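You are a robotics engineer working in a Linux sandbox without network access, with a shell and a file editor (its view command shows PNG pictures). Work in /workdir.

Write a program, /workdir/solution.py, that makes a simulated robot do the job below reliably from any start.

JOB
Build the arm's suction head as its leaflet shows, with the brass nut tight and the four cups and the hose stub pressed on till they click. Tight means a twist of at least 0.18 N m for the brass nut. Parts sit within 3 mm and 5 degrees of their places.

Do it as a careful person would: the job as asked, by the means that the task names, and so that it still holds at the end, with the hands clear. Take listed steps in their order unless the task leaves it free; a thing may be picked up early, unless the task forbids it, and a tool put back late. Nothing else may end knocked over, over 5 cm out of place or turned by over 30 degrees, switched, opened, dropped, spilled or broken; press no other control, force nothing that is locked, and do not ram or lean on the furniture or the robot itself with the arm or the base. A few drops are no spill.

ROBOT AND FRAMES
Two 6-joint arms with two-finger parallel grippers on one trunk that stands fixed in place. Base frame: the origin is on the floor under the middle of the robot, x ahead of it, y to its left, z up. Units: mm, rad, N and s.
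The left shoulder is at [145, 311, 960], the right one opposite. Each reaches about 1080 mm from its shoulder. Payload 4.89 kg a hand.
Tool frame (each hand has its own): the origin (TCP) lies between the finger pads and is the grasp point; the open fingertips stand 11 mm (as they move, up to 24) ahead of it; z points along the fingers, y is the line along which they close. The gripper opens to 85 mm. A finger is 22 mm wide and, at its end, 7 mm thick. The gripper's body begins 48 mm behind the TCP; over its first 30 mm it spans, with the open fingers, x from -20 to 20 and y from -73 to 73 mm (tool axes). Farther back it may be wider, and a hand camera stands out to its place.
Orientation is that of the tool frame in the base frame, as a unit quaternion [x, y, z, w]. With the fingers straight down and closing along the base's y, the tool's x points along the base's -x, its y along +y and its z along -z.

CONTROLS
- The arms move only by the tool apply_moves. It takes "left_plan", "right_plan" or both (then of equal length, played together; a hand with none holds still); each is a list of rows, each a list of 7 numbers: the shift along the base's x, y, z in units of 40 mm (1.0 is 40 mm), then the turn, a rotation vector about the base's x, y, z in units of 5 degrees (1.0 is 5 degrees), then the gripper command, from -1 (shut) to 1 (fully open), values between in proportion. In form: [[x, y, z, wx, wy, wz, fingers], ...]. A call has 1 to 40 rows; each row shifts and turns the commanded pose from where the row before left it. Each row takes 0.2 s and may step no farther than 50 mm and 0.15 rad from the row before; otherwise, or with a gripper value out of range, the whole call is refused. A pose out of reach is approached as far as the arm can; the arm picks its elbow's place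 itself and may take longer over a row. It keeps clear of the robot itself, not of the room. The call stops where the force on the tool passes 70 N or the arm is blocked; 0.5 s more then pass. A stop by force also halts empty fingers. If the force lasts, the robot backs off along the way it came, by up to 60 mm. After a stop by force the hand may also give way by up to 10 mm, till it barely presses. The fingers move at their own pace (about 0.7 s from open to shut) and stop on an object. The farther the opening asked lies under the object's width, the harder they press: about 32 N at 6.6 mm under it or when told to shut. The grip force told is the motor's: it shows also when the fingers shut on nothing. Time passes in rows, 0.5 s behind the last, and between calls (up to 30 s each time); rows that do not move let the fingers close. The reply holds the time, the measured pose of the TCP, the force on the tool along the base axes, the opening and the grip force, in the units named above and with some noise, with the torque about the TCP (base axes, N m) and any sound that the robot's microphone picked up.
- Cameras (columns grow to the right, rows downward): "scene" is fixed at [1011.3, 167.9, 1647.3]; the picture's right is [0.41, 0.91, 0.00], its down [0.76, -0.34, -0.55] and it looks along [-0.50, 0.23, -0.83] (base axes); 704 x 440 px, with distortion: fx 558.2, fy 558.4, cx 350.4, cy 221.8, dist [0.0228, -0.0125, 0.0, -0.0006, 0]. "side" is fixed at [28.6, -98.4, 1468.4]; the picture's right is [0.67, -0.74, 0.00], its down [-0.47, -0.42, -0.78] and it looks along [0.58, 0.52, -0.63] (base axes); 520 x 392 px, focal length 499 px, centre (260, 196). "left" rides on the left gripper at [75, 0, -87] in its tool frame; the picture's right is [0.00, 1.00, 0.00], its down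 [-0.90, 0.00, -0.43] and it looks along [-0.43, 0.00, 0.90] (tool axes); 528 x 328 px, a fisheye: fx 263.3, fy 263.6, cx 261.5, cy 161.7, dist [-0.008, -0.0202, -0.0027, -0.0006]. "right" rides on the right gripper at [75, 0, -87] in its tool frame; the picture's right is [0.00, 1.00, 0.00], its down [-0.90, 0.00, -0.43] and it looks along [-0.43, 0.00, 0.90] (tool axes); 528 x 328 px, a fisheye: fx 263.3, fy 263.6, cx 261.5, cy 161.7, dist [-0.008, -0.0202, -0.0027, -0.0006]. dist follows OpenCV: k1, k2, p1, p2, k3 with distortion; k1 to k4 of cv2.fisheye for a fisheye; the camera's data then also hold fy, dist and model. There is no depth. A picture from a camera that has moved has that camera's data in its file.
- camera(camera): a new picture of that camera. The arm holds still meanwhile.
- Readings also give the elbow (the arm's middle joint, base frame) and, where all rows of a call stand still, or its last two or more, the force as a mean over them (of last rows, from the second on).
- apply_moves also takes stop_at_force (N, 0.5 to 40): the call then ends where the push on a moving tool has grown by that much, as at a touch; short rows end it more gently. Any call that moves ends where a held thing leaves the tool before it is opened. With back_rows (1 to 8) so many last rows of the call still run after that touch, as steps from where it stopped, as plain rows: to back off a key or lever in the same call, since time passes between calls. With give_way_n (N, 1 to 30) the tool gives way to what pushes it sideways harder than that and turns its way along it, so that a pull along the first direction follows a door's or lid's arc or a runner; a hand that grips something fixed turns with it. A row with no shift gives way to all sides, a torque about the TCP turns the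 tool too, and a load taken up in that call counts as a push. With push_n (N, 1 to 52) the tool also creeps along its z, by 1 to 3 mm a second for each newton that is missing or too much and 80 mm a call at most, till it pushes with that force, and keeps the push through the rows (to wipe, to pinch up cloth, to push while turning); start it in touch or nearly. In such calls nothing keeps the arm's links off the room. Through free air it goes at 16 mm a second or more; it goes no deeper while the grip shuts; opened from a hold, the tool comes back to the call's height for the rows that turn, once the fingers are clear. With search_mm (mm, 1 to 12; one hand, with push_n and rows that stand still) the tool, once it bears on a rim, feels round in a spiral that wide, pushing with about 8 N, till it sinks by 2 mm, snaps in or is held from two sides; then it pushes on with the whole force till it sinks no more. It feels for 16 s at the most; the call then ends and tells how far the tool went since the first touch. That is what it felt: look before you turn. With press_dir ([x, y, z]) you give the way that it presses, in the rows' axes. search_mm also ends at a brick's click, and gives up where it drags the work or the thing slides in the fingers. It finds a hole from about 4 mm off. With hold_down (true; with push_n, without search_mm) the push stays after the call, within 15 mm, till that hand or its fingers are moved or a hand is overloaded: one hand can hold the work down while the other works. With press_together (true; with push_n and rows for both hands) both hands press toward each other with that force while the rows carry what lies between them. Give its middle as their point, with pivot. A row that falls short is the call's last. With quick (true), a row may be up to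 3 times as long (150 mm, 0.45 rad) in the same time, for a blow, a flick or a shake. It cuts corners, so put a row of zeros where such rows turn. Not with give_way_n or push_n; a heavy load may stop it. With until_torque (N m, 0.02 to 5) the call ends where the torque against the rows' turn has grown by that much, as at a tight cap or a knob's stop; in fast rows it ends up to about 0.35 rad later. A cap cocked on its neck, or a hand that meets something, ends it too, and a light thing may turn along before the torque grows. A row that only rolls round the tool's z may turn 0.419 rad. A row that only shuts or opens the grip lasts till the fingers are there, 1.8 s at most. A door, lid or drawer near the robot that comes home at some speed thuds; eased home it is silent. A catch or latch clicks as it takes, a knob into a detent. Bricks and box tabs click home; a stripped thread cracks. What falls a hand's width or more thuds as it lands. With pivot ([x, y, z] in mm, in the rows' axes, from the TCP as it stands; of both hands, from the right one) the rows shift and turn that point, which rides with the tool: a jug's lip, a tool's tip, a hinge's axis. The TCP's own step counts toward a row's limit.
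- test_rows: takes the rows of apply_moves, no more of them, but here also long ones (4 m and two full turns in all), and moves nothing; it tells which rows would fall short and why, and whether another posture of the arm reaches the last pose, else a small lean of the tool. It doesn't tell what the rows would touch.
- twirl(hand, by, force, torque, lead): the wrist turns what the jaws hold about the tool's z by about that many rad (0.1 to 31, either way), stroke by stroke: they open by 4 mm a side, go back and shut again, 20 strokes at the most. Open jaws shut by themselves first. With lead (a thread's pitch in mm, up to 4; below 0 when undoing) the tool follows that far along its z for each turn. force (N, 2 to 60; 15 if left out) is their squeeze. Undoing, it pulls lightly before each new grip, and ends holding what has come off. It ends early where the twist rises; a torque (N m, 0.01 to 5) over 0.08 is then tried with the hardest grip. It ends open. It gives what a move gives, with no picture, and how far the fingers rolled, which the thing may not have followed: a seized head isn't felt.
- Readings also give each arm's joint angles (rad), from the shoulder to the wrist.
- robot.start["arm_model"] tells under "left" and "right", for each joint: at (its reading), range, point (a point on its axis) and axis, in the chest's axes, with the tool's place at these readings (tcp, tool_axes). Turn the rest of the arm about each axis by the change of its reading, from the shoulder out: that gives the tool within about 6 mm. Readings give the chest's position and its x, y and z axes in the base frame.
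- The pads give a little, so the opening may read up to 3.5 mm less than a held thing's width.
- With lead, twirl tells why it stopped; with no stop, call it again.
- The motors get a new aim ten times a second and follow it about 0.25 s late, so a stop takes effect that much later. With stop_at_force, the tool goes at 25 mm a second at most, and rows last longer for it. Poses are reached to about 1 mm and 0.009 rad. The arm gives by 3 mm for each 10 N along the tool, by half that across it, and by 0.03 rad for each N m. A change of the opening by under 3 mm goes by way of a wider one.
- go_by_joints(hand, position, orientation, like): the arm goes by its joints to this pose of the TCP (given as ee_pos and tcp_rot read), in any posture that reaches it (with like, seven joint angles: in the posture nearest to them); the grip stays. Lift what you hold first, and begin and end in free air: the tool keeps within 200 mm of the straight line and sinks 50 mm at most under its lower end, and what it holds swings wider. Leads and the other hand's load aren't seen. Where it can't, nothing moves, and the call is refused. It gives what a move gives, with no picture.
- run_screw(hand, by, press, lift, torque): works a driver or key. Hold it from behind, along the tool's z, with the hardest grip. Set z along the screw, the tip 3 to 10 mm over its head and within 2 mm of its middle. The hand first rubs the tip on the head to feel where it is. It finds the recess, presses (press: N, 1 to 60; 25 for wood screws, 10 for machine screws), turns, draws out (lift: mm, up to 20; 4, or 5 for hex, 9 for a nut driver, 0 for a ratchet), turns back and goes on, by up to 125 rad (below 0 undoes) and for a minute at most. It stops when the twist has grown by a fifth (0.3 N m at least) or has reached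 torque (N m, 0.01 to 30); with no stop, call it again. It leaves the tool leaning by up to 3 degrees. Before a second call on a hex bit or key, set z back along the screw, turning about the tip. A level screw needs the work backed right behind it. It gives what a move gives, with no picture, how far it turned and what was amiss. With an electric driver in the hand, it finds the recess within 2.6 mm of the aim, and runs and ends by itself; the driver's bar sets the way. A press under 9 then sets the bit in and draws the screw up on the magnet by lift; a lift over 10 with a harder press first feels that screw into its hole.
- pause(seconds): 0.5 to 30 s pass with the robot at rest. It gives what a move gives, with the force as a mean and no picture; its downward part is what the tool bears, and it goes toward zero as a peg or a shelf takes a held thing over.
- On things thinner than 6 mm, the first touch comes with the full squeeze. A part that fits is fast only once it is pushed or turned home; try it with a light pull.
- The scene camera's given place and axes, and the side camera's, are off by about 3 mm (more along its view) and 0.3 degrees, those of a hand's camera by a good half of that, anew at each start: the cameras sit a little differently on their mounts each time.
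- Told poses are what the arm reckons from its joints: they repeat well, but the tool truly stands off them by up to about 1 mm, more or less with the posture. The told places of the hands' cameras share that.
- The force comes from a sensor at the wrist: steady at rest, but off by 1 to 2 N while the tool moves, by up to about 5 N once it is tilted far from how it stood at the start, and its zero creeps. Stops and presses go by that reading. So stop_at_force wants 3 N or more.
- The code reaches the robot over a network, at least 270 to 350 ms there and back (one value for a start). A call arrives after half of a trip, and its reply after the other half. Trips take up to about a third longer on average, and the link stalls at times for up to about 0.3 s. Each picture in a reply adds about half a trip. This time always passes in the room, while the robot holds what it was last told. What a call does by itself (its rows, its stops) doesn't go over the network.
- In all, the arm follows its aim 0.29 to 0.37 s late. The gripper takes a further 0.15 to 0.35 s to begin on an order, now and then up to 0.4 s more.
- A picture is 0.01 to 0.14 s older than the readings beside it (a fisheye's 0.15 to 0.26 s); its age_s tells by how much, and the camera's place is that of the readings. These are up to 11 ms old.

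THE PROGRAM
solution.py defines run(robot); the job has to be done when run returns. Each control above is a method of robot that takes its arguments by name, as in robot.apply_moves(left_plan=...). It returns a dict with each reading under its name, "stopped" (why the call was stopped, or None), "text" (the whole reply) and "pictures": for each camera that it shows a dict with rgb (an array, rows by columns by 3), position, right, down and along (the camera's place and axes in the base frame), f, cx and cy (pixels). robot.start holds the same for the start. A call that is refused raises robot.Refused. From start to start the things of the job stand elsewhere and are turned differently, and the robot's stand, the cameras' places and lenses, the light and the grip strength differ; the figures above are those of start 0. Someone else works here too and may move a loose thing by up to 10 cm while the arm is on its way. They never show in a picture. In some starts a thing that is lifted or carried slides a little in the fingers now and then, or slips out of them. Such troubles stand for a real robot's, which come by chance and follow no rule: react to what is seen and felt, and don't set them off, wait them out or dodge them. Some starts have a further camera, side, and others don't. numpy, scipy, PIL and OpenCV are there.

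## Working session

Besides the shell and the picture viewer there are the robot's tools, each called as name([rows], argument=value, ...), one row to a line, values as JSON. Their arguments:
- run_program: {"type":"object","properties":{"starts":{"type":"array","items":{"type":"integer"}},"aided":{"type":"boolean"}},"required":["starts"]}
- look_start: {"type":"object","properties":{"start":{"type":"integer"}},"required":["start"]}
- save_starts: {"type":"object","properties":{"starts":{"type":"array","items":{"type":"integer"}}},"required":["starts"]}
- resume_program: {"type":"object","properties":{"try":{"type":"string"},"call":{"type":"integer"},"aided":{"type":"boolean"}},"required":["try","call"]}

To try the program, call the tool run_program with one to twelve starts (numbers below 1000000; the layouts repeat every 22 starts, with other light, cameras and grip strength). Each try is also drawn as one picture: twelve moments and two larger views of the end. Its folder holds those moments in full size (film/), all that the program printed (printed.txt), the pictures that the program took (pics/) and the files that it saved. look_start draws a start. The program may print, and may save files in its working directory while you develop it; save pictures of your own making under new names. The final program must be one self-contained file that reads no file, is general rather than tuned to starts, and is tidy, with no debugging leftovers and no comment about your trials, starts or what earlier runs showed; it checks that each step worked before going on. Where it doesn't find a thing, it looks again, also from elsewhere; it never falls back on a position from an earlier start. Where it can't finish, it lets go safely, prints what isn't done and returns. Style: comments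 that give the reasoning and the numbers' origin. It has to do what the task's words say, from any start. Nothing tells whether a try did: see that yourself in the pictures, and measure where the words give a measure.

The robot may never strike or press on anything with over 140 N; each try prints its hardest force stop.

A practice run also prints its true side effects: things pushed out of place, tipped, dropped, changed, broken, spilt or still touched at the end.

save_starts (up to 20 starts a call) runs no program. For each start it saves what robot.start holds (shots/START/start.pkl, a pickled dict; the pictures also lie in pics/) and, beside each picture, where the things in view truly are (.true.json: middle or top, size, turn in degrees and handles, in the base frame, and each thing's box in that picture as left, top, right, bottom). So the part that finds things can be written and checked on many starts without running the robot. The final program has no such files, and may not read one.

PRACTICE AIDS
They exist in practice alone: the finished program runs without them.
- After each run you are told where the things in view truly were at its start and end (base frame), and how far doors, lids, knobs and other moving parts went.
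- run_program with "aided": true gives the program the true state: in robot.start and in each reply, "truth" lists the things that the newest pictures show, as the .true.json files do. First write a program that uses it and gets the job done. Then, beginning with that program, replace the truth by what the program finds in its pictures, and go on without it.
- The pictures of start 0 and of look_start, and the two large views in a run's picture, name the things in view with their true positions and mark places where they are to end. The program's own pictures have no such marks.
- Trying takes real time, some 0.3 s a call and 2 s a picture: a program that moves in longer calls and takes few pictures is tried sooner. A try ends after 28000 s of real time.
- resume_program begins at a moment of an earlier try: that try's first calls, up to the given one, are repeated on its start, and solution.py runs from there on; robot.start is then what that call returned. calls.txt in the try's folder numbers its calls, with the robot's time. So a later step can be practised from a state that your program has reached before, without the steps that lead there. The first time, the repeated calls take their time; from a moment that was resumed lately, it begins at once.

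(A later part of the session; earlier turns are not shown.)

```bash
cd /workdir; sed -n 1,330p src/5_job.py
```

```text
# ---------------------------------------------------------------- the job

STEPS = [(BODY, None), (STUB, SPIGOT), *[(part, (0, 0)) for part in (IMPELLER, SEAL, FILTER, COVER, CROSS, LIGHT, NUT)],
         *[(CUP, pin) for pin in PINS]]
ALL_ROUND = np.radians(np.arange(0, 360, 7.5))
OVER_ALL = BENCH + 320
WORKING_REACH = 828.0
LEVEL = np.array([3, 3, 0.01, 1e-3, 1e-3, 0.1])
IN_PADS = np.array([5, 1, 4, 0.04, 0.15, 0.05])
SEATED = np.array([0.4, 0.4, 0.4, 0.01, 0.01, 0.1])
PITCH = 1.25
CROSS_LEAD = np.radians(1.0)


def grasp(thing, yaw, lean):
    """The tool pose for taking a thing. On an upright part a leaning hand pinches with the low corner of its pads."""
    part, rest, pose = thing.part, thing.rest, tool((0, 0, 0), yaw, lean)
    if rest.tilt:
        pose = pose.shifted(thing.pose.out(rest.hold * UP) - pose.out([0, 0, tip_reach(rest.width) - 5]))
        return pose.shifted(max(BENCH + 2 - hand_shape(rest.width).lowest(pose), 0) * UP)
    pinch = thing.pose.p + part.tips * UP - part.aside * flat(yaw + np.pi / 2) - 3 * bool(lean) * flat(yaw)
    return pose.shifted(pinch - pose.out([-11 * bool(lean), 0, tip_reach(part.width)]))


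class Load:
    """A part in a hand. held is its pose in the tool frame, taken the same at the moment of gripping."""

    def __init__(self, arm, thing, view):
        self.arm, self.thing, self.part, self.width = arm, thing, thing.part, thing.rest.width
        self.held = self.taken = view.tool.inverse() @ thing.pose
        self.lean, self.snapshot = lean_of(view.tool), Snapshot(view, self.part, thing.pose)
        fit = Fit([view], self.part, thing.pose, IN_PADS, reach=1, axes=view.tool.R)
        self.bias = fit.good * (view.tool.into(fit.pose.p) - self.held.p)

    @property
    def pose(self):
        return self.arm.pose @ self.held

    @property
    def there(self):
        return self.arm.opening > 0.4 * self.width

    def seen_in(self, view):
        return [(self.part, view.tool @ self.held)]

    def check(self):
        if not self.there or abs(self.arm.opening - self.width) > 5:
            raise Trouble(f'the {self.part.name} is not in the fingers')

    def measure(self, view, others):
        """Sees how the part sits in the fingers now. Between flat pads it can slide down, aside and tip.
        False if it has moved and cannot be made out."""
        if not self.there:
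            self.check()
        expected = view.tool @ self.held
        if self.snapshot.matches(view):
            fit = Fit([view], self.part, expected, LEVEL, others, reach=1.5)
            note('held', fit, (fit.pose.p - expected.p).round(2))
            if fit.good and fit.pose.near(expected, 0.8, 0.1):
                self.held = view.tool.inverse() @ fit.pose
            return True
        tip = tip_reach(self.width) * UP
        guesses = [view.tool @ Pose(tip + drop * UP, spin([0, tilt, 0])) @ self.taken.shifted(-tip)
                   for drop in (-12, -6, 0, 5, 10, 16) for tilt in np.radians([0, -9, 9, -20, 20, -32, 32, -45, 45])]
        fit = max((Fit([view], self.part, guess, IN_PADS, others, (9, 1), view.tool.R) for guess in guesses),
                  key=lambda f: f.weight)
        note('SLID', fit, (fit.pose.p - expected.p).round(2), self.bias.round(2))
        if fit.good:
            self.held = (view.tool.inverse() @ fit.pose).shifted(-self.bias)
            self.snapshot = Snapshot(view, self.part, fit.pose)
        return fit.good

    def check_unmoved(self, view, others):
        if not (self.measure(view, others) and self.held.near(self.taken, 6, 0.06)):
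            raise Trouble(f'the {self.part.name} has slid in the fingers')


class Job:
    def __init__(self, robot):
        self.robot, self.bench, self.load = robot, Bench(), None
        self.builder, self.helper = Arm(robot, 'left'), Arm(robot, 'right')
        self.parked, self.at_head = set(), False

    # ---- getting about

    def best_pose(self, arm, poses, opening, but=None):
        """Of the tool poses in reach, the one with the most room round it and the least turning, as (room, pose)."""
        points = self.bench.obstacles(poses[0].p, but)
        close = points[np.linalg.norm(points - poses[0].p, axis=1) < 260]
        hand, palm = hand_shape(opening, CAMERA_CASE), Shape([*PALM, CAMERA_CASE])
        now, rated = sum(arm.posture(arm.pose)[:2]), [(-np.inf, -np.inf, None)]
        for pose in poses:
            heading, roll, slack, wrist = arm.posture(pose)
            if (abs(roll) < arm.LAST_JOINT - 0.1 and min(slack, arm.posture(pose.shifted(115 * UP))[2]) > 15
                    and not any(pose.near(failed.shifted((pose.p - failed.p) * UP), 40, 0.4) for failed in arm.beyond)):
                tall = points[points[:, 2] > wrist[:, 2].min() - 80]
                room = min(hand.distance(pose.into(close)).min(initial=15), palm.lowest(pose) - BENCH - 3,
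                           np.linalg.norm(tall[:, None] - wrist, axis=2).min(initial=wrist[:, 2].min() - BENCH) - 62)
                rated.append((room - 0.8 * abs(heading + roll - now) - 0.3 * roll ** 2, room, pose))
        return max(rated, key=lambda r: r[0])[1:]

    def safe_level(self, pose):
        """How high the tool has to be in this pose. A load is kept just over the loose parts, so that it cannot fall
        far, until it nears the body. 21 mm over that is more than it could slide in the fingers."""
        hang, standing = hand_shape(0, CAMERA_CASE).lowest(pose), self.bench.standing()
        clear = 21 + max([BENCH + BODY.height] + [p.p[2] + part.height for part, p in self.bench.head()])
        if self.load:
            part, at = self.load.part, pose @ self.load.held
            hang = min(hang, part.lowest(at))
            room = part.radius + 100 + 300 * (abs(lean_of(pose)) > 0.65)
            if all(np.hypot(*(p.p - at.p)[:2]) > room for other, p in standing if other is BODY):
                clear = BENCH + 14 + max([CUP.height] + [t.part.height for t in self.bench.loose if t.part is not BODY])
        return clear + pose.p[2] - hang

    def travel(self, arm, goal):
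        """To over a goal, rising wherever the way calls for it. A hand that leans far is set upright for the way."""
        for other in {self.builder, self.helper} - {arm} - self.parked:
            self.park(other)
        self.parked.discard(arm)

        def at(pose, level):
            return pose.shifted((level - pose.p[2]) * UP)

        start, level, way = arm.pose, arm.pose.p[2], []
        upright = [tool(pose.p, pose.yaw) for pose in (start, goal) if lean_of(pose) > 0.65 and goal is not start]
        high = max(level, self.safe_level(start))
        poses = arm.path(at(start, high), [at(pose, high) for pose in upright + [goal]], 25 if self.load else 45)
        for here, there in zip(poses, poses[1:]):
            needed = max(self.safe_level(here), self.safe_level(there), goal.p[2])
            if needed > level + 3:
                level = needed
                way.append(at(here, level))
            way.append(at(there, level))
        end = max(self.safe_level(goal), goal.p[2])
        arm.go(*way, *[at(goal, end)] * bool(level > end + 3), settle=2)

    def rise(self, arm):
        self.travel(arm, arm.pose)

    def park(self, arm):
        """Beside the robot's own shoulder, above the leaflets' height."""
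        p = np.array([380, 480 * arm.side, OVER_ALL])
        arm.go(arm.pose.shifted(max(OVER_ALL - arm.pose.p[2], 0) * UP), tool(p, arm.easy_yaw(p)))
        self.parked.add(arm)

    # ---- finding

    def wanted(self):
        return [part for part, _ in STEPS[len(self.bench.head()):]]

    def known(self, part):
        return [thing for thing in self.bench.loose if thing.part is part]

    def looks_round(self, arm, p):
        """Pictures of a place from three sides, from high enough to show a hand's width round it."""
        for roll in (0, 2, -2):
            yaw = arm.easy_yaw(p) + roll
            self.travel(arm, tool(p + 190 * UP - 30 * flat(yaw), yaw))
            yield arm.look()

    def scene(self):
        return View(self.robot.camera(camera='scene')['pictures']['scene'])

    def overviews(self):
        """Pictures of the whole bench: the scene camera's with the arms out of the way, then the hand's from high up."""
        arm, places = self.builder, self.bench.grid[self.bench.safe]
        for each in {self.builder, self.helper} - self.parked:
            self.park(each)
        yield self.scene()
        for shift in ((0, 0), (-130, 130), (130, -130), (-130, -130), (130, 130)):
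            p = np.append(places.mean(axis=0) + shift, OVER_ALL)
            self.travel(arm, tool(p, arm.easy_yaw(p)))
            yield arm.look()

    def search(self, part):
        """Looks over the whole bench again for a part, standing or fallen."""
        bench = self.bench
        bench.fallen.add(part)
        for view in self.overviews():
            for thing in bench.survey(view, self.wanted()):
                if thing.part is part and all(np.linalg.norm(thing.place - other.place) > 25 for other in bench.loose):
                    bench.loose.append(thing)
            if self.known(part):
                return
        raise Trouble(f'the {part.name} is nowhere to be seen')

    def grasp_ways(self, rest):
        """The ways to take a part that rests so, the best first, as (arm, lean in degrees, turns from its own yaw)."""
        builder, helper = self.builder, self.helper
        if rest.tilt:
            ways = [(-30, [0]), (-20, [0]), (-25, [-12, 12]), (50, [180]), (0, [0, 180]), (0, [-12, 12, 168, 192]),
                    (25, [0, 180]), (25, [-12, 12, 168, 192])]
            return [(arm, lean, np.radians(turns) if rest.lying else ALL_ROUND)
                    for lean, turns in ways for arm in (builder, helper)]
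        ways = [(builder, 0), (builder, 15), (builder, 25), (helper, 0), (helper, 15), (helper, 25), (builder, 35), (helper, 35)]
        if rest.part is SEAL:
            ways = [(builder, 30), (helper, 30)]
        return [(arm, lean, ALL_ROUND) for arm, lean in ways]

    def rate_grasp(self, thing, arm, lean, turns):
        poses = [grasp(thing, thing.yaw + turn, np.radians(lean)) for turn in turns]
        return *self.best_pose(arm, poses, thing.rest.width + 16, thing), arm

    def plan_grasp(self, thing):
        """The arm and pose to take a thing with. The pose is None if it is out of reach."""
        plans = []
        for way in self.grasp_ways(thing.rest):
            plans.append(self.rate_grasp(thing, *way))
            if plans[-1][0] > (-3 if thing.brought and not thing.rest.tilt else 2):
                break
        room, pose, arm = max(plans, key=lambda plan: plan[0])
        note('plan', thing.part.name, arm.name, pose and np.degrees(lean_of(pose)), 'room', room, 'distance', arm.distance(thing.place))
        return arm, pose

    def approach(self, part):
        """Brings a hand over the part and measures it there. Returns the thing, the arm and the pose to take it in."""
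        bench = self.bench
        for _ in range(10):
            if not self.known(part):
                self.search(part)
            thing = min(self.known(part), key=lambda t: self.builder.distance(t.place) - 1000 * t.brought)
            arm, pose = self.plan_grasp(thing)
            before = Thing(thing.rest, thing.pose)
            if pose:
                arm.asked = thing.rest.width + 16
                self.travel(arm, pose)
            if pose and bench.recognise(arm.look(), thing):
                turn = wrap(thing.yaw - before.yaw) if thing.rest.tilt else 0
                pose = grasp(thing, pose.yaw + turn, lean_of(pose) if thing.rest.tilt or lean_of(pose) > 0.1 else 0)
                room, _ = self.best_pose(arm, [pose], arm.asked, thing)
                moved = np.linalg.norm(thing.place - before.place) + 50 * abs(turn)
                if thing.rest is before.rest and moved < (25 if room > 2 else 3):
                    return thing, arm, pose
            elif not pose or not any(bench.recognise(view, thing) for view in self.looks_round(arm, before.place)):
                bench.loose.remove(thing)
                bench.mistaken.append((part, before.place))
        raise Trouble(f'the {part.name} could not be found')

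    # ---- taking and setting down

    def take(self, thing, arm, pose):
        """Looks once more from just above the thing, then goes down on it by feel and grips it."""
        part, others = thing.part, self.bench.standing(thing)
        top = thing.pose.out(part.skin)[:, 2].max()
        arm.go(pose.shifted((top + 10 - hand_shape(thing.rest.width).lowest(pose)) * UP), settle=2)
        fit = locate(arm.look(), part, [thing.pose], others, 4)
        note('close', fit)
        if not fit.good:
            raise Trouble(f'the {part.name} is no longer where it was seen')
        goal = pose.p + fit.pose.out(part.middle) - thing.pose.out(part.middle)
        if arm.feel(goal - arm.pose.p, 5) and arm.pose.p[2] > goal[2] + 2:
            raise Trouble(f'the fingers met something on their way to the {part.name}')
        arm.grip(0)
        view = arm.look()
        thing.pose, = turned(fit.pose, [thing.rest.lying * wrap(pose.yaw - thing.yaw, np.pi)], thing.rest.hold * UP)
        gripped = Fit([view], part, thing.pose, others=others, reach=3)
        note('gripped', gripped)
        thing.pose = gripped.pose if gripped.good else thing.pose
        self.bench.loose = [t for t in self.bench.loose if t is not thing]
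        self.load = Load(arm, thing, view)
        self.load.check()

    def take_again(self, part, pose):
        """Takes hold of a part that is on the head but not home."""
        arm, thing = self.builder, Thing(part.upright, pose)
        arm.asked = part.width + part.play
        _, goal = self.best_pose(arm, [grasp(thing, yaw, np.radians(30) * (part is SEAL)) for yaw in ALL_ROUND], arm.asked)
        if goal is None:
            raise Trouble('the head is out of reach')
        self.travel(arm, goal)
        self.take(thing, arm, goal)

    def release(self):
        arm = self.load.arm
        arm.grip(self.load.width + self.load.part.play)
        self.load = None
        self.rise(arm)

    def set_down_leans(self):
        """Leans of the hand for setting the load down, the best first: such that it stands, or is well short of the
        tilt at which it would tip over; if it lay on its head, on its side; failing all that, as it was taken."""
        load = self.load
        x, _, z = load.held.R[:, 2]
        upright = wrap(np.arctan2(x, -z) - 0.5) + 0.5
        tilts = [*load.part.tipping * np.array([0, 0.3, 0.6]), *np.radians([74, 82, 90] if load.thing.rest.tilt > 2 else [])]
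        return [lean for lean in upright - np.sign(upright) * np.array(tilts) if -0.55 < lean < 1.35] + [load.lean]

    def plan_set_down(self):
        """The tool pose that puts the load on a free spot which the builder reaches well."""
        load, plans = self.load, []
        arm, part = load.arm, load.part
        farthest = 740 if load.thing.rest.tilt else WORKING_REACH - 25
        spots = self.bench.free_spots(part, load.pose.p, [(self.builder, farthest), (arm, 860)])
        roomy = [spot for spot in spots if self.rate_grasp(Thing(part.upright, Pose(spot)), *self.grasp_ways(part.upright)[0])[0] > 4]
        for lean, spot in product(self.set_down_leans(), roomy or spots):
            poses, around = [], self.bench.obstacles(spot)
            for pose in (tool((0, 0, 0), yaw, lean) for yaw in ALL_ROUND):
                at = pose @ load.held
                poses.append(pose.shifted(spot - [*at.out(part.middle)[:2], part.lowest(at)]))
            gaps = [part.distance((pose @ load.held).into(around)).min(initial=25) for pose in poses]
            plans.append(self.best_pose(arm, [p for p, gap in zip(poses, gaps) if gap > max(gaps) - 3], load.width + 8))
            if plans[-1][0] > 4:
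                break
        room, pose = max(plans, key=lambda plan: plan[0], default=(0, None))
        if pose is None:
            raise Trouble(f'there is no free spot for the {part.name}')
        note('set down', pose.p.round(), 'lean', np.degrees(lean_of(pose)), 'room', room)
        return pose

    def set_down(self):
        """Puts the load down by feel, upright if that can be done."""
        load = self.load
        arm, part = load.arm, load.part
        for _ in range(3):
            before = load.held
            self.travel(arm, self.plan_set_down())
            seen = load.measure(arm.look(), self.bench.standing())
            if load.held.near(before, 10, 0.08):
                break
        touched = arm.feel((BENCH - 10 - part.lowest(load.pose)) * UP, 5)
        height = min(part.lowest(load.pose), hand_shape(load.width).lowest(arm.pose)) - BENCH
        note('touched at', load.pose.p, 'height', height, 'tilt', np.degrees(load.pose.tilt))
        if not load.there:
            load.check()
        if not touched or height > (12 if seen else 25):
            self.bench.shun(load.pose.p)
            raise Trouble(f'the {part.name} did not come down on bare bench')
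        self.note_loose(load)
```

```bash
cd /workdir; sed -n '331,$p' src/5_job.py
```

```text
        self.release()

    def note_loose(self, load):
        """Notes where and how a load is let go of. Unless it stands well, it will be looked for in all its rests."""
        part, pose = load.part, load.pose
        rest = min(part.rests, key=lambda r: abs(r.tilt - pose.tilt)) if load.there else part.upright
        yaw = np.arctan2(pose.R[1, 2], pose.R[0, 2]) if rest.lying else pose.yaw
        self.bench.loose.append(Thing.at(rest, pose.out(part.middle), yaw, brought=True))
        if not load.there or pose.tilt > 0.1:
            self.bench.fallen.add(part)

    def fetch(self, part):
        """Ends with the part in the builder's hand. One that it cannot take upright is first stood up or brought nearer."""
        for _ in range(6):
            thing, arm, pose = self.approach(part)
            self.take(thing, arm, pose)
            if arm is self.builder and not thing.rest.tilt and (lean_of(pose) < 0.1 or part is SEAL):
                return
            self.set_down()
        raise Trouble(f'the {part.name} could not be stood up within reach')

    # ---- getting ready

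    def get_ready(self):
        bench, view = self.bench, View(self.robot.start['pictures']['scene'])
        bench.loose = bench.survey(view, self.wanted())
        bench.map(view)
        bench.mark_safe()
        self.builder, self.helper = sorted((self.builder, self.helper), key=lambda arm: sum(
            12 * (arm.distance(t.place) > WORKING_REACH) if t.part is BODY else arm.distance(t.place) > 885
            for t in bench.loose))
        note('builder', self.builder.name, [(t.part.name[:4], *map(int, t.pose.p[:2])) for t in bench.loose])

    def place_body(self):
        for _ in range(3):
            thing, arm, pose = self.approach(BODY)
            self.bench.map(self.scene())
            if self.builder.distance(thing.place) < WORKING_REACH:
                self.bench.fit_on(BODY, self.calibrate(thing.pose))
                return self.bench.loose.remove(thing)
            self.take(thing, arm, pose)
            self.set_down()
        raise Trouble('the head body could not be brought within reach')

    def calibrate(self, body):
        """Finds how the builder's camera sits on its mount, from six pictures of the body. Returns the body's pose."""
        arm, views = self.builder, []
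        for roll, height, back in ((0, 140, 0), (0, 200, 0), (2, 140, 0), (2, 140, 55), (-2, 140, 55), (-2, 200, -20)):
            yaw = arm.easy_yaw(body.p) + roll
            self.travel(arm, tool(body.p + height * UP - back * flat(yaw), yaw))
            views.append(arm.look())
        fit = Fit(views, BODY, body, reach=10, calibrate=True)
        fit = Fit(views, BODY, fit.pose, reach=2, calibrate=True)
        note('calibrated', fit, fit.mount.round(4))
        if fit.share < 0.75:
            raise Trouble('the pictures of the head body do not agree')
        arm.mount = fit.mount
        return fit.pose

    # ---- building

    def see_head(self, view):
        """Measures the head in this picture and says so, or else goes to look for it from higher up."""
        if self.bench.follow_head(view, self.load.seen_in(view)):
            return True
        for view in self.looks_round(self.builder, self.bench.stacks[-1].pose.p):
            if self.bench.find_head(view, self.load.seen_in(view)):
                return False
        raise Trouble('the head is not to be seen')

    def seat(self, part, at):
        frame = self.bench.stacks[-1].pose
        return Pose.upright(*frame.out([*at, 0])[:2], BENCH + part.seat, frame.yaw + CROSS_LEAD * (part is CROSS))

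    def sight(self):
        """Measures the load and the head in one picture. False if the hand had to move off to find the head."""
        view = self.builder.look()
        self.load.check_unmoved(view, self.bench.head())
        return self.see_head(view)

    def aim(self, at):
        """Brings the load over its seat, its foot a little above the shaft, pin or spigot."""
        load = self.load
        arm, part = load.arm, load.part
        turns = np.arange(part.fold) * 2 * np.pi / part.fold if part.fold else ALL_ROUND
        for _ in range(4):
            seat = self.seat(part, at)
            room, pose = self.best_pose(arm, [place @ load.held.inverse() for place in turned(seat, turns)], part.width + 8)
            note('room', room)
            if pose is None:
                raise Trouble('the head is out of reach')
            self.travel(arm, pose)
            if not self.sight():
                continue
            foot = self.seat(part, at).p + (part.mouth + 8 - part.seat) * UP
            arm.go(arm.pose.shifted(foot - load.pose.p), step=12, settle=2, stop_at_force=8)
            if not self.sight():
                continue
            shift = (self.seat(part, at).p - load.pose.p) * [1, 1, 0]
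            note('shift', shift.round(2), 'turn', np.degrees(self.skew(part, load.pose)), 'tilt', np.degrees(load.pose.tilt))
            if np.linalg.norm(shift) < 4 and load.pose.tilt < 0.05:
                return self.line_up(shift)
        raise Trouble(f'the {part.name} could not be lined up')

    def skew(self, part, pose):
        """The turn still wanting: the cross has an arm over the lug, the light ring a lamp over each arm."""
        return wrap(self.seat(part, (0, 0)).yaw - pose.yaw, 2 * np.pi / part.fold) if part.fold else 0

    def line_up(self, shift):
        load = self.load
        load.arm.go(load.pose.nudged([*shift, 0, 0, self.skew(load.part, load.pose)]) @ load.held.inverse())

    def gap(self):
        return self.load.pose.p[2] - BENCH - self.load.part.seat

    def lower(self, within):
        """Lets the load down until it is within so many mm of its seat."""
        arm = self.builder
        for attempt in range(4):
            if attempt == 2:
                arm.push(10, search_mm=3)
            arm.feel(-(self.gap() + 5) * UP)
            self.load.check()
            note('gap', self.gap())
            if self.gap() < within:
                return
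        raise Trouble(f'the {self.load.part.name} sticks {self.gap():.0f} mm above its seat')

    def snap_on(self):
        for force in (12, 18, 24):
            if not self.builder.clicked:
                self.builder.push(force)
                note('gap', self.gap())
        if not self.builder.clicked:
            raise Trouble(f'the {self.load.part.name} did not click')

    def regrip_nut(self, height, joint):
        arm = self.builder
        arm.grip(NUT.width + 9)
        arm.play(rows_along(arm.way([arm.pose.shifted((height - arm.pose.p[2]) * UP)], 45)) + arm.rolling(arm.last_joint - joint))
        arm.grip(0)
        self.load.check()

    def screw_on(self):
        """Runs the nut down in strokes of nearly a turn, until it resists close to its seat."""
        arm = self.builder
        home, left, flats = arm.pose.p[2] - self.gap(), self.gap(), []
        for _ in range(11):
            before = arm.last_joint
            resisted = arm.play(arm.rolling(before + arm.LAST_JOINT), push_n=8, until_torque=0.08)
            left -= PITCH * (before - arm.last_joint) / (2 * np.pi)
            flats.append(arm.opening)
            note('left', left)
            if resisted and left < 1.5:
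                return self.tighten(home, min(flats))
            self.regrip_nut(home + max(left, 0), arm.LAST_JOINT)
        raise Trouble('the brass nut does not run home')

    def tighten(self, home, flats):
        arm, proofs = self.builder, 0
        for attempt in range(5):
            joint = max(arm.last_joint, wrap(arm.last_joint, np.pi / 6) - np.pi / 2)
            for back in np.radians(np.arange(0, 33, 4)):
                self.regrip_nut(home, joint + back)
                if arm.opening < flats + 0.25:
                    break
            force = min(0.46 * arm.squeeze, 17)
            goal = np.clip(0.0155 * force + 0.04, 0.21, 0.28) if attempt < 2 else 0.205
            arm.push(force)
            growth = goal - np.clip(arm.twist - 0.02, 0, 0.08)
            resisted = arm.play(arm.rolling(0.32, 0.04), push_n=force, until_torque=growth)
            note('tighten', 'back', np.degrees(back), 'squeeze', arm.squeeze, 'goal', goal, growth, bool(resisted), 'sunk', home - arm.pose.p[2])
            proofs += bool(resisted) and arm.pose.p[2] > home - NUT.tips
            if proofs == 2:
                return
        if not proofs:
            raise Trouble('the brass nut does not get tight')

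    def on_seat(self, part, at):
        """Looks for the part on its shaft, pin or spigot: on its seat, or else higher up. Returns its pose, or None."""
        arm, bench = self.builder, self.bench
        found, surest = None, 0

        def best(guesses):
            return max((Fit([view], part, guess, SEATED, bench.head(), 1) for guess in guesses),
                       key=lambda f: f.share * (f.count >= 20))

        def pose_of(fit):
            return Pose.upright(*fit.pose.p, lamps(view, fit.pose.p)[0] if part is LIGHT else fit.pose.yaw)

        for view in chain([arm.look()], self.looks_round(arm, bench.stacks[-1].pose.p)):
            shaft = [(part, self.seat(part, at))]
            if bench.follow_head(view, shaft) or bench.find_head(view, shaft):
                seated = best(turned(self.seat(part, at), part.upright.turns))
                higher = best(seated.pose.shifted(up * UP) for up in np.arange(1.5, part.mouth - part.seat, 1.5))
                note('placed', seated, (seated.pose.p - self.seat(part, at).p).round(2), 'higher', higher)
                if seated.count >= 20 and seated.share > max(0.42, higher.share - 0.3):
                    return pose_of(seated)
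                if higher.good and higher.share > surest:
                    found, surest = pose_of(higher), higher.share
        return found

    def mount(self, part, at):
        arm = self.builder
        begun = self.at_head and self.on_seat(part, at)
        if begun:
            self.bench.loose = [t for t in self.bench.loose if t.part is not part or not t.brought]
            self.take_again(part, begun)
            self.line_up(1.5 * bool(part.fold) * UP)
        else:
            self.at_head = arm.clicked = False
            self.fetch(part)
            self.at_head = True
            self.aim(at)
        self.lower({NUT: 9, SEAL: 6, STUB: 5, CUP: 5}.get(part, 3.5))
        if part in (STUB, CUP):
            self.snap_on()
        if part is NUT and not begun and self.gap() < 3:
            self.load.check_unmoved(arm.look(), self.bench.head())
            self.load.held = self.load.taken = self.load.held @ NUT.rests[-1].pose
            raise Trouble('the brass nut slides past the thread, so it is upside down')
        try:
            if part is NUT:
                self.screw_on()
        finally:
            self.release()
        pose = self.on_seat(part, at)
        if not pose or pose.p[2] > BENCH + part.seat + 4 or abs(self.skew(part, pose)) > 0.06:
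            raise Trouble(f'the {part.name} does not sit right')
        self.bench.fit_on(part, Pose.upright(*self.seat(part, at).p, pose.yaw))
        self.at_head = False

    def free_hand(self):
        """After a step that failed: what is still held goes back on the bench, and the hands go up."""
        for _ in range(3):
            if self.load and self.load.there:
                try:
                    self.rise(self.load.arm)
                    self.set_down()
                    self.at_head = False
                except Trouble as trouble:
                    print(f'Trying another spot: {trouble}.')
        if self.load:
            self.note_loose(self.load)
            self.release()
        for arm in {self.builder, self.helper} - self.parked:
            self.rise(arm)

    def build(self):
        """Takes the steps in turn. A step that fails is begun afresh, five times at the most."""
        self.get_ready()
        for part, at in STEPS:
            note('=====', part.name)
            for tries_left in range(5, -1, -1):
                try:
                    self.place_body() if part is BODY else self.mount(part, at)
                    break
                except Trouble as trouble:
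                    if not tries_left:
                        raise
                    print(f'Trying again: {trouble}.')
                    self.free_hand()
                    self.bench.mistaken.clear()


def run(robot):
    job = Job(robot)
    try:
        job.build()
        print('The suction head is built.')
    except (Trouble, robot.Refused) as trouble:
        print(f'Giving up: {trouble}. Not done: {", ".join(part.name for part in job.wanted())}.')
    try:
        job.free_hand()
        job.park(job.builder)
    except (Trouble, robot.Refused) as trouble:
        print(f'The hands could not be drawn back: {trouble}.')
```

```bash
cd /workdir; cat dev/sub.py dev/lg.sh dev/mk.sh dev/debug.py dev/chaos.py dev/under.py dev/show.py; ls runs | tail -20; sh dev/lg.sh 031_start26 "cover|Trying|touched|gap|seen filter c" 60
```

```text
def sub(path, old, new, n=1):
    s=open(path).read(); assert s.count(old)==n, (path, old, s.count(old)); open(path,'w').write(s.replace(old,new))
S,F,B,A,J=['/workdir/src/'+n for n in ('1_shapes.py','2_fit.py','3_find.py','4_arm.py','5_job.py')]
# usage: lg.sh run 'from pattern' [n lines] [skip]
awk -v p="$2" '$0~p{c=1} c' runs/$1/log.txt | grep -v "snapshot\|n=2  p=" | sed -E "s/ T=-?[0-9.]+//; s/stopped in row ([0-9]+) \((left|right) hand\):/stop\1/; s/the force on the tool changed by as much as was asked/force/; s/'stop_at_force'/saf/; s/np.float64//; s/([0-9]\.[0-9]{2})[0-9]+/\1/g; s/ +/ /g; s/ tilt 0.0//; s/ yaw -?0.0//" | cut -c1-150 | tail -n +${4:-1} | head -${3:-60}
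cd /workdir; python dev/build.py src/1_shapes.py src/2_fit.py src/3_find.py src/4_arm.py src/5_job.py dev/debug.py "$@"; python -m pyflakes solution.py 2>/dev/null | head


import pickle, traceback
SHOTS, CALLS, LOG = [], [0], []
def note(*a):
    LOG.append('    ' + ' '.join(str(round(float(x), 2) if isinstance(x, (float, np.floating)) else x) for x in a))
_print = print
def print(*a):
    note('PRINT', *a); _print(*a)
Fit.__repr__ = lambda self: (f'{self.pose.p.round(2)} yaw {np.degrees(self.pose.yaw):.1f} tilt {np.degrees(self.pose.tilt):.1f} share {self.share:.2f}/{self.count}')
class Spy:
    def __init__(self, robot):
        self.robot, self.start, self.Refused = robot, robot.start, robot.Refused
    def apply_moves(self, **k):
        r = self.robot.apply_moves(**k); CALLS[0] += 1
        n = 'left' if 'left_plan' in k else 'right'
        extra = ' '.join(l.split('; the commanded')[0][:200] for l in r['text'].split('\n') if not l.startswith(('left', 'right', 'chest', 't:', 'truth')))
        o = {a: b for a, b in k.items() if 'plan' not in a}
        y = np.degrees(Pose(R=Rotation.from_quat(r[n + '_tcp_rot']).as_matrix()).yaw)
        LOG.append(f"#{CALLS[0]} t={r['t']:.0f} {n[0]} n={len(k[n + '_plan'])} {o or ''} p={r[n + '_ee_pos']} y={y:.0f} F={r[n + '_contact_force']} T={r[n+'_ft_torque'][2]} w={r[n + '_width']} {extra}")
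        return r
    def camera(self, camera):
        r = self.robot.camera(camera=camera); CALLS[0] += 1
        arm = {a.name: a for a in (JOB[0].builder, JOB[0].helper)}.get(camera)
        T = r.get('truth') or []
        T = T['things'] if isinstance(T, dict) else T
        SHOTS.append(dict(r['pictures'][camera], tag=f'#{CALLS[0]}', cam=camera, width=arm and arm.opening, mount=arm.mount if arm else np.zeros(6), truth=T))
        near = [f"{o['name']} {o['centre']} {o['yaw']} t{o['tilt']}" for o in T if arm and np.hypot(*(np.array(o['centre']) - arm.told.p)[:2]) < 32 and JOB[0].load and o['name'] == JOB[0].load.part.name]
        LOG.append(f'#{CALLS[0]} shot {len(SHOTS) - 1} {camera} {near or ""}')
        return r
JOB = []
_init = Job.__init__
def init(self, robot):
    JOB.append(self); _init(self, robot)
Job.__init__ = init
_run = run
def run(robot):
    try:
        _run(Spy(robot))
    except Exception:
        LOG.append(traceback.format_exc()); _print(LOG[-1])
    open('log.txt', 'w').write('\n'.join(LOG) + '\n')
    pickle.dump(SHOTS, open('shots.pkl', 'wb'))

# practice only: lets each part fall once, to exercise the recovery
RNG = np.random.default_rng(0); DROPPED = {}
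def _truth(job, part):
    job.robot.camera(camera='scene'); T = SHOTS[-1]['truth']
    return [(o['centre'], o['tilt']) for o in T if o['name'] == part.name and o['centre'][2] < 775]
_fetch = Job.fetch
def fetch(self, part):
    _fetch(self, part)
    key = (part, len(self.bench.head()))
    if key in DROPPED or RNG.random() > CHANCE.get(part, 1):
        DROPPED[key] = 1
        return
    DROPPED[key] = 1
    arm, load = self.builder, self.load
    spots = self.bench.free_spots(part, load.pose.p, [(arm, 760)])
    p = spots[RNG.integers(min(4, len(spots)))] if spots else load.pose.p
    lean = np.radians(RNG.uniform(10, 30 if part in (CROSS, BODY) else 62)) + lean_of(arm.pose) * 0.4
    yaw = arm.easy_yaw(p) + RNG.uniform(-1.2, 1.2)
    self.travel(arm, tool(p + 60 * UP, yaw, lean))
    arm.grip(load.width + 14); note('DROPPED', part.name, load.pose.p.round(), 'lean', np.degrees(lean)); arm.grip(0)
    t = _truth(self, part); note('TRUTH', t); _print('  drop', part.name[-8:], [(round(np.linalg.norm((c - load.pose.p)[:2])), tilt) for c, tilt in t if np.linalg.norm((c - load.pose.p)[:2]) < 400][:4 if part is CUP else 1])
    load.check()
Job.fetch = fetch
CHANCE = {CROSS: 0.3, SEAL: 0.5, CUP: 0.6}
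_get_ready = Job.get_ready
def get_ready(self):
    global RNG
    RNG = np.random.default_rng(int(abs(sum(self.robot.start['left_ee_pos'])) * 10) + SEED); _get_ready(self)
Job.get_ready = get_ready
SEED = 0
def print(*a):
    note('PRINT', *a); _print(str(a[0]).replace('Trying again', '  again')[:110])
# top view of the upper face of parts that stand upright or on their heads, rectified; usage: under.py run:idx:name ...
exec(open('/workdir/dev/off.py').read())
ims=[]
for a in sys.argv[1:]:
    run,i,name=a.split(':'); S=shots(run); s=S[int(i)]; v=mkview(s)
    o=min((o for k in (0,1,-1,2,-2) for o in S[min(int(i)+k,len(S)-1)]['truth'] if name in o['name'] and o['centre'][2]<770),key=lambda o:np.linalg.norm((v.tool.p-o['centre'])[:2])); part=PARTS[o['name']]
    rest=part.upright if o['tilt']<90 else Rest(part,180,1); f=locate(v,part,[Pose.upright(*o['centre'][:2])@rest.pose],[],3); o=dict(o,centre=f.pose.p); _print(i,f)
    R=part.radius+6; t=np.linspace(-R,R,300); X,Y=np.meshgrid(t,-t)
    P=np.dstack([X+o['centre'][0],Y+o['centre'][1],X*0+BENCH+part.height])
    im=cv2.remap(v.rgb,np.float32(v.project(P)),None,cv2.INTER_CUBIC)
    im=(255*(np.clip(im,0,255)[:,:,::-1]/255.)**0.7).astype(np.uint8).copy()
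    for r in np.arange(-int(R),int(R)+1): cv2.line(im,(int(150+r*150/R),300),(int(150+r*150/R),292 if r%5 else 282),(0,0,255),1)
    cv2.putText(im,f"{i} t{o['tilt']}",(3,14),0,0.5,(0,255,255),1); ims.append(im)
while len(ims)%5: ims.append(ims[0]*0)
cv2.imwrite('/workdir/dev/a.png',np.vstack([np.hstack(ims[i:i+5]) for i in range(0,len(ims),5)]))
import pickle,sys,cv2,numpy as np
S=pickle.load(open(sys.argv[1]+'/shots.pkl','rb'))
print([(i,s['tag']) for i,s in enumerate(S)])
idx=[int(a) for a in sys.argv[2].split(",") if int(a)<len(S)]
ims=[]
for i in idx:
    im=(255*(S[i]['rgb'][:,:,::-1]/255.)**0.7).astype(np.uint8)[90:328,142:380]
    im=cv2.resize(im,None,fx=2.2,fy=2.2,interpolation=cv2.INTER_CUBIC); cv2.putText(im,f"{i} {S[i]['tag']}",(5,20),0,0.6,(0,255,255),1); ims.append(im)
while len(ims)%3: ims.append(ims[0]*0)
cv2.imwrite('dev/a.png',np.vstack([np.hstack(ims[i:i+3]) for i in range(0,len(ims),3)]))
027_start2
028_start2
029_start0
029_start1
029_start2
029_start3
030_start1
030_start13
030_start18
030_start3
030_start4
030_start5
030_start6
030_start8
031_start22
031_start24
031_start26
031_start30
031_start33
031_start37
 PRINT Trying again: the hose stub is not in the fingers.
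#29 t=59 r n=4 p=[647.5, -272.3, 881.1] y=113 F=[0.2, 0.9, -0.6] w=27.9 
#30 t=60 r n=3 p=[647.5, -272.3, 881.1] y=113 F=[0.1, 0.3, -0.8] w=27.9 
 plan hose stub right 0.0 room 15.0 distance 604.6
#31 t=62 r n=4 p=[645.1, -265.8, 881.3] y=114 F=[0.5, 0.1, -0.3] w=36.0 
#32 shot 12 right 
 seen hose stub 95 0.46 [ 619.13 -211.94 754.39] yaw -65.5 tilt 95.0 share 0.99/67
 seen hose stub 95 0.46 [ 595.91 -170.62 754.39] yaw 124.2 tilt 95.0 share 0.56/87
 seen hose stub 0 0.36 [ 615.47 -204.6 740. ] share 0.32/68
 plan hose stub right -30.0 room 15.0 distance 595.28
#33 t=65 r n=6 p=[602.0, -172.6, 881.5] y=115 F=[0.0, -0.8, 1.0] w=36.0 
#34 shot 13 right 
 seen hose stub 95 0.8 [ 619.62 -212.77 754.39] yaw -64.9 tilt 95.0 share 0.68/155
 seen hose stub 95 0.8 [ 600.77 -170.18 754.39] yaw 116.9 tilt 95.0 share 0.55/89
 seen hose stub 95 0.51 [ 619.62 -212.77 754.39] yaw -64.9 tilt 95.0 share 0.68/155
 seen hose stub 95 0.51 [ 600.78 -170.19 754.39] yaw 116.9 tilt 95.0 share 0.55/89
#35 t=68 r n=4 p=[601.0, -173.0, 802.7] y=115 F=[0.2, -0.8, 0.9] w=36.0 
#36 shot 14 right 
 close [ 619.64 -212.95 754.39] yaw -64.9 tilt 95.0 share 0.81/151
#37 t=71 r n=5 {saf: 5} p=[601.2, -173.5, 768.5] y=115 F=[0.2, -0.7, 1.6] w=36.0 
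#39 shot 15 right 
 gripped [ 620.3 -213.27 754.39] yaw -64.2 tilt 95.0 share 0.78/100
 set down [ 653. -289. 782.] lean 64.94 room 15.0
#40 t=80 r n=26 p=[652.5, -289.0, 897.1] y=104 F=[0.1, 2.1, -1.4] w=18.9 
#41 shot 16 right ['hose stub [648.0, -271.0, 880.0] -3.0 t1']
 held [ 647.92 -271.66 855.69] yaw 104.5 tilt 0.4 share 0.99/97 [0.04 0. 0. ]
#42 t=86 r n=16 {saf: 5} p=[652.7, -289.2, 781.4] y=104 F=[0.5, 2.6, -0.4] w=18.9 stop16 force
 touched at [ 648.09 -271.88 739.98] height -0.11 tilt 0.44
#44 t=94 r n=26 p=[652.6, -288.9, 874.9] y=104 F=[0.2, 2.7, -1.6] w=28.5 
 plan hose stub right 0.0 room 15.0 distance 606.25
#45 t=99 r n=15 p=[648.3, -272.4, 878.5] y=127 F=[0.0, -0.2, 0.0] w=36.3 
#46 shot 17 right 
 seen hose stub 0 0.56 [ 647.35 -271.62 740. ] share 0.97/93
 seen hose stub 95 0.37 [ 644.46 -258.82 754.39] yaw 119.7 tilt 95.0 share 0.42/91
 seen hose stub 95 0.37 [ 657.62 -302.39 754.39] yaw -73.4 tilt 95.0 share 0.33/156
#47 t=101 r n=4 p=[647.5, -271.4, 823.3] y=127 F=[-0.1, 0.3, 0.2] w=36.3 
#48 shot 18 right 
 close [ 647.83 -272.23 740. ] share 0.86/97
#49 t=104 r n=4 {saf: 5} p=[647.7, -271.4, 791.4] y=127 F=[0.2, 0.3, 0.5] w=36.3 
#51 shot 19 right 
 gripped [ 648.05 -272.26 740. ] share 0.79/91
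 room 15.0
#52 t=110 r n=12 p=[742.8, -142.8, 906.4] y=137 F=[0.1, 0.2, -0.4] w=18.9 
#53 shot 20 right ['hose stub [743.0, -143.0, 879.0] 6.0 t0']
 held [ 742.82 -143.94 854.62] yaw 9.4 tilt 0.3 share 0.82/91 [0.01 0.06 0. ]
 head [ 692.26 -116. 740. ] yaw -27.8 share 0.99/166
#54 t=116 r n=10 {saf: 8} p=[743.6, -142.2, 820.0] y=137 F=[0.5, 0.2, 0.5] w=18.9 
#55 shot 21 right ['hose stub [744.0, -142.0, 793.0] 6.0 t0']
 held [ 743.61 -143.55 768.25] yaw 9.3 tilt 0.3 share 0.59/90 [-0.01 -0.04 0. ]
 head [ 692.44 -116.28 740. ] yaw -27.8 share 0.98/122
 shift [ 0.16 0.28 -0. ] turn 0.0 tilt 0.39
#56 t=117 r n=1 p=[743.6, -142.2, 820.0] y=137 F=[0.4, -0.1, 0.6] w=18.9 
#57 t=119 r n=3 {saf: 6.0} p=[743.9, -142.1, 801.4] y=137 F=[0.5, 0.2, 1.8] w=18.9 heard: snap stop3 force
 gap -0.35
#59 t=123 r n=5 p=[743.6, -142.3, 880.1] y=137 F=[-0.1, 0.0, -0.4] w=28.5 
#60 shot 22 right 
 head [ 692.23 -115.75 740. ] yaw -27.7 share 0.98/125
 placed [ 743.65 -142.79 750.01] yaw -27.7 tilt 0.3 share 0.82/96 [ 0.06 -0.08 0.01] higher [ 743.31 -142.46 752.72] yaw -27.9 tilt 0.5 share 0.84/94
 ===== impeller
 plan impeller right 0.0 room 15.0 distance 555.9
```

```bash
cd /workdir; cat dev/off.py dev/t9.py; sh dev/lg.sh 031_start26 "DROPPED filter cover" 40
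```

```text
import pickle,time,sys
exec(open('/workdir/solution.py').read())
note=lambda *a:_print('     ',*a)
PARTS={p.name:p for p in (BODY,STUB,IMPELLER,SEAL,FILTER,COVER,CROSS,LIGHT,NUT,CUP)}
def shots(run): return pickle.load(open(f'/workdir/runs/{run}/shots.pkl','rb'))
def mkview(s,mount=None):
    v=View(s,s['mount'] if mount is None else mount); v.tool=v.told@CAMERA.inverse(); v.hand=hand_shape(s['width'] or 0); v.hidden_by=[(v.hand,v.tool)]*(s['cam']!='scene'); return v
def tpose(o):
    part=PARTS[o['name']]; y=np.radians(o['yaw']); p=np.array(o['centre'][:2])-(13.5*flat(y)[:2] if part is BODY else 0)
    return part,Pose.upright(*p,o['foot_top_z'][0],y)
def things(s): return [tpose(o) for o in s['truth'] if o['name'] in PARTS]
# offline: recognition of fallen parts in all pictures that show them from close
exec(open('/workdir/dev/off.py').read())
import glob,os
out=[]; note=lambda *a: out.append(a)
ims=[]
def crop(v,c,marks,label,h=44,k=4):
    c=np.int32(np.clip(c,h,np.array(v.rgb.shape[1::-1])-h))
    im=(255*(v.rgb[:,:,::-1]/255.)**0.7).astype(np.uint8)[c[1]-h:c[1]+h,c[0]-h:c[0]+h]
    im=cv2.resize(im,None,fx=k,fy=k,interpolation=cv2.INTER_CUBIC)
    for part,pose,col in marks:
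        for p in v.project(pose.out(visible_edges(v,part,pose,[])[:,:3])):
            cv2.circle(im,tuple(np.int32((p-np.array(c)+h+0.5)*k)),1,col,-1)
    cv2.putText(im,label,(3,14),0,0.45,(0,255,255),1); return im
for run in sorted(sum([glob.glob('/workdir/runs/'+a) for a in sys.argv[1].split(',')],[])):
    S=shots(os.path.basename(run)); done={}
    for i,s in enumerate(S):
        if s['cam']=='scene': continue
        for o in s['truth']:
            if o['name'] in PARTS and o['tilt']>20 and o['foot_top_z'][0]<742 and (len(sys.argv)<3 or sys.argv[2] in o['name']):
                v=mkview(s); part=PARTS[o['name']]; d=np.linalg.norm((v.tool.p-o['centre'])[:2]); key=(o['name'],tuple(o['centre']),o['tilt'])
                if d>90 or v.tool.p[2]<850 or done.get(key,0)>=int(os.environ.get('N',4)): continue
                done[key]=done.get(key,0)+1
                b=Bench(); b.fallen.add(part); th=Thing(part.upright,Pose.upright(o['centre'][0]+20,o['centre'][1]-15)); b.loose=[th]+[Thing(p.upright,q) for p,q in (tpose(x) for x in s['truth'] if x['name'] in PARTS and x is not o and x['foot_top_z'][0]<742)]
                out.clear(); t0=time.time(); ok=b.recognise(v,th)
                _print(os.path.basename(run)[2:],i,part.name[-6:],o['tilt'],'->',ok and (round(np.degrees(th.rest.tilt)),(th.pose.out(part.middle)-o['centre']).round().tolist(),round(np.degrees(wrap(th.yaw-np.radians(o['yaw']))))),' '.join(f'{a[2]}:{a[3]:.2f},{a[4].share:.2f}/{a[4].count}' for a in out[:5]),'%.1fs'%(time.time()-t0))
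                ims.append(crop(v,v.project(np.array(o['centre'])),[(part,th.pose,(0,0,255))]*ok,f'{run[-9:]} {i}'))
while len(ims)%5: ims.append(ims[0]*0)
cv2.imwrite('/workdir/dev/a.png',np.vstack([np.hstack(ims[i:i+5]) for i in range(0,len(ims),5)]))
 DROPPED filter cover [648. 42. 794.] lean 30.25
#152 shot 54 scene 
 TRUTH [([596.0, -63.0, 754.0], 180)]
 PRINT Trying again: the filter cover is not in the fingers.
#154 t=295 r n=5 p=[648.0, 56.0, 881.7] y=-92 F=[0.4, -0.7, 0.9] w=64.5 
#155 t=296 r n=3 p=[647.9, 56.0, 881.7] y=-92 F=[0.5, -0.8, 1.0] w=64.5 
 plan filter cover right 0.0 room 15.0 distance 751.78
#156 t=298 r n=6 p=[647.7, 49.3, 881.6] y=-96 F=[0.7, 0.1, 0.5] w=72.5 
#157 shot 55 right 
 seen filter cover 90 0.78 [544.32 93.15 768. ] yaw -132.6 tilt 90.0 share 0.44/196
 seen filter cover 90 0.78 [556.91 111.86 768. ] yaw -122.3 tilt 90.0 share 0.38/144
 seen filter cover 0 0.55 [538.93 95.1 740. ] share 0.29/113
 seen filter cover 180 0.54 [537.03 104.16 768. ] yaw 180.0 tilt 180.0 share 0.21/170
 seen filter cover 90 0.71 [776.85 85.08 768. ] yaw 48.4 tilt 90.0 share 0.21/176
 seen filter cover 90 0.71 [795.73 104.14 768. ] yaw 28.8 tilt 90.0 share 0.25/119
 seen filter cover 90 0.63 [581.12 149.27 768. ] yaw 27.3 tilt 90.0 share 0.46/93
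 seen filter cover 90 0.63 [556.15 136.47 768. ] yaw 27.1 tilt 90.0 share 0.55/108
 seen filter cover 0 0.45 [557.07 155.1 740. ] share 0.31/115
 seen filter cover 90 0.6 [683.83 178.66 768. ] yaw 33.7 tilt 90.0 share 0.30/187
 seen filter cover 90 0.6 [699.97 192.39 768. ] yaw -149.3 tilt 90.0 share 0.27/154
 seen filter cover 180 0.44 [559.81 161.42 768. ] yaw -180.0 tilt 180.0 share 0.26/147
 seen filter cover 0 0.41 [758.27 134.94 740. ] share 0.21/116
 seen filter cover 180 0.41 [758.3 135.38 768. ] yaw -180.0 tilt 180.0 share 0.18/171
 seen filter cover 0 0.33 [729.53 188.28 740. ] share 0.33/116
 seen filter cover 180 0.32 [729.23 187.87 768. ] yaw -180.0 tilt 180.0 share 0.24/172
#158 t=304 r n=11 p=[674.3, 64.0, 929.8] y=-152 F=[-0.3, -0.1, 0.4] w=72.5 
#159 shot 56 right 
 seen filter cover 90 0.62 [745.05 117.24 768. ] yaw -126.2 tilt 90.0 share 0.18/194
 seen filter cover 90 0.62 [766.06 132.71 768. ] yaw -125.7 tilt 90.0 share 0.20/147
 seen filter cover 90 0.61 [724.47 153.5 768. ] yaw 32.4 tilt 90.0 share 0.25/179
 seen filter cover 90 0.61 [747.93 165.46 768. ] yaw 103.6 tilt 90.0 share 0.24/128
 seen filter cover 90 0.59 [779.93 108.31 768. ] yaw -8.5 tilt 90.0 share 0.23/183
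 seen filter cover 90 0.59 [804.89 103.89 768. ] yaw 176.8 tilt 90.0 share 0.26/128
 seen filter cover 0 0.4 [766.45 161.01 740. ] share 0.27/115
 seen filter cover 180 0.38 [772.21 154.58 768. ] yaw -180.0 tilt 180.0 share 0.29/171
 seen filter cover 0 0.37 [789.79 123.63 740. ] share 0.31/115
 seen filter cover 180 0.35 [789.04 123.55 768. ] yaw -180.0 tilt 180.0 share 0.29/170
 seen filter cover 0 0.36 [737.55 189.98 740. ] share 0.26/115
 seen filter cover 180 0.34 [737.72 189.77 768. ] yaw 180.0 tilt 180.0 share 0.22/171
 seen filter cover 90 0.79 [550.54 122.82 768. ] yaw -134.4 tilt 90.0 share 0.48/100
```

```bash
cd /workdir; grep -n "shot\|filter cover 0 \|filter cover 180" runs/031_start26/log.txt | awk '/shot 55 /{c=1} c' | grep -v "share 0.[1-4]" | cut -c1-140 | head -30; python dev/under.py 031_start26:57:cover 031_start26:58:cover 031_start26:59:cover 031_start26:60:cover 031_start26:50:cover
```

```text
290:#157 shot 55 right 
308:#159 shot 56 right 
326:#161 shot 57 right 
329:    seen filter cover 0 0.48 [595.24 -63.02 740.  ] yaw -0.0 tilt 0.0 share 0.70/109
333:#163 shot 58 right 
334:    seen filter cover 0 0.66 [595.24 -62.99 740.  ] yaw 0.0 tilt 0.0 share 0.77/101
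335:    seen filter cover 180 0.66 [595.24 -63.   768.  ] yaw 180.0 tilt 180.0 share 0.50/157
339:#165 shot 59 right 
343:#168 shot 60 right 
347:#170 shot 61 right ['filter cover [692.0, -115.0, 869.0] -173.0 t180']
348:    snapshot 0 0.71
352:#172 shot 62 right ['filter cover [693.0, -115.0, 856.0] -173.0 t180']
353:    snapshot 0 0.72
371:#181 shot 63 right ['filter cover [505.0, -96.0, 797.0] -175.0 t179']
372:    snapshot 0 0.68
381:#187 shot 64 right 
382:    seen filter cover 0 0.76 [504.62 -95.55 740.  ] yaw 0.0 tilt 0.0 share 0.71/101
387:#189 shot 65 right 
391:#192 shot 66 right 
395:#194 shot 67 right ['filter cover [693.0, -114.0, 869.0] -173.0 t180']
396:    snapshot 0 0.72
400:#196 shot 68 right ['filter cover [689.0, -119.0, 856.0] -173.0 t180']
401:    snapshot 0 0.72
419:#205 shot 69 right ['filter cover [505.0, -80.0, 797.0] -176.0 t180']
420:    snapshot 0 0.77
429:#211 shot 70 right 
430:    seen filter cover 0 0.76 [504.33 -79.93 740.  ] yaw 0.0 tilt 0.0 share 0.77/101
435:#213 shot 71 right 
439:#216 shot 72 right 
443:#218 shot 73 right ['filter cover [689.0, -119.0, 869.0] -164.0 t180']
57 [595.53 -62.76 768.  ] yaw 180.0 tilt 180.0 share 0.42/166
58 [595.24 -63.   768.  ] yaw 180.0 tilt 180.0 share 0.50/157
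59 [595.4  -62.43 768.  ] yaw -180.0 tilt 180.0 share 0.47/163
60 [595.11 -62.38 768.  ] yaw 180.0 tilt 180.0 share 0.46/164
50 [680.53  33.67 740.  ] yaw 0.0 tilt 0.0 share 0.84/111
```

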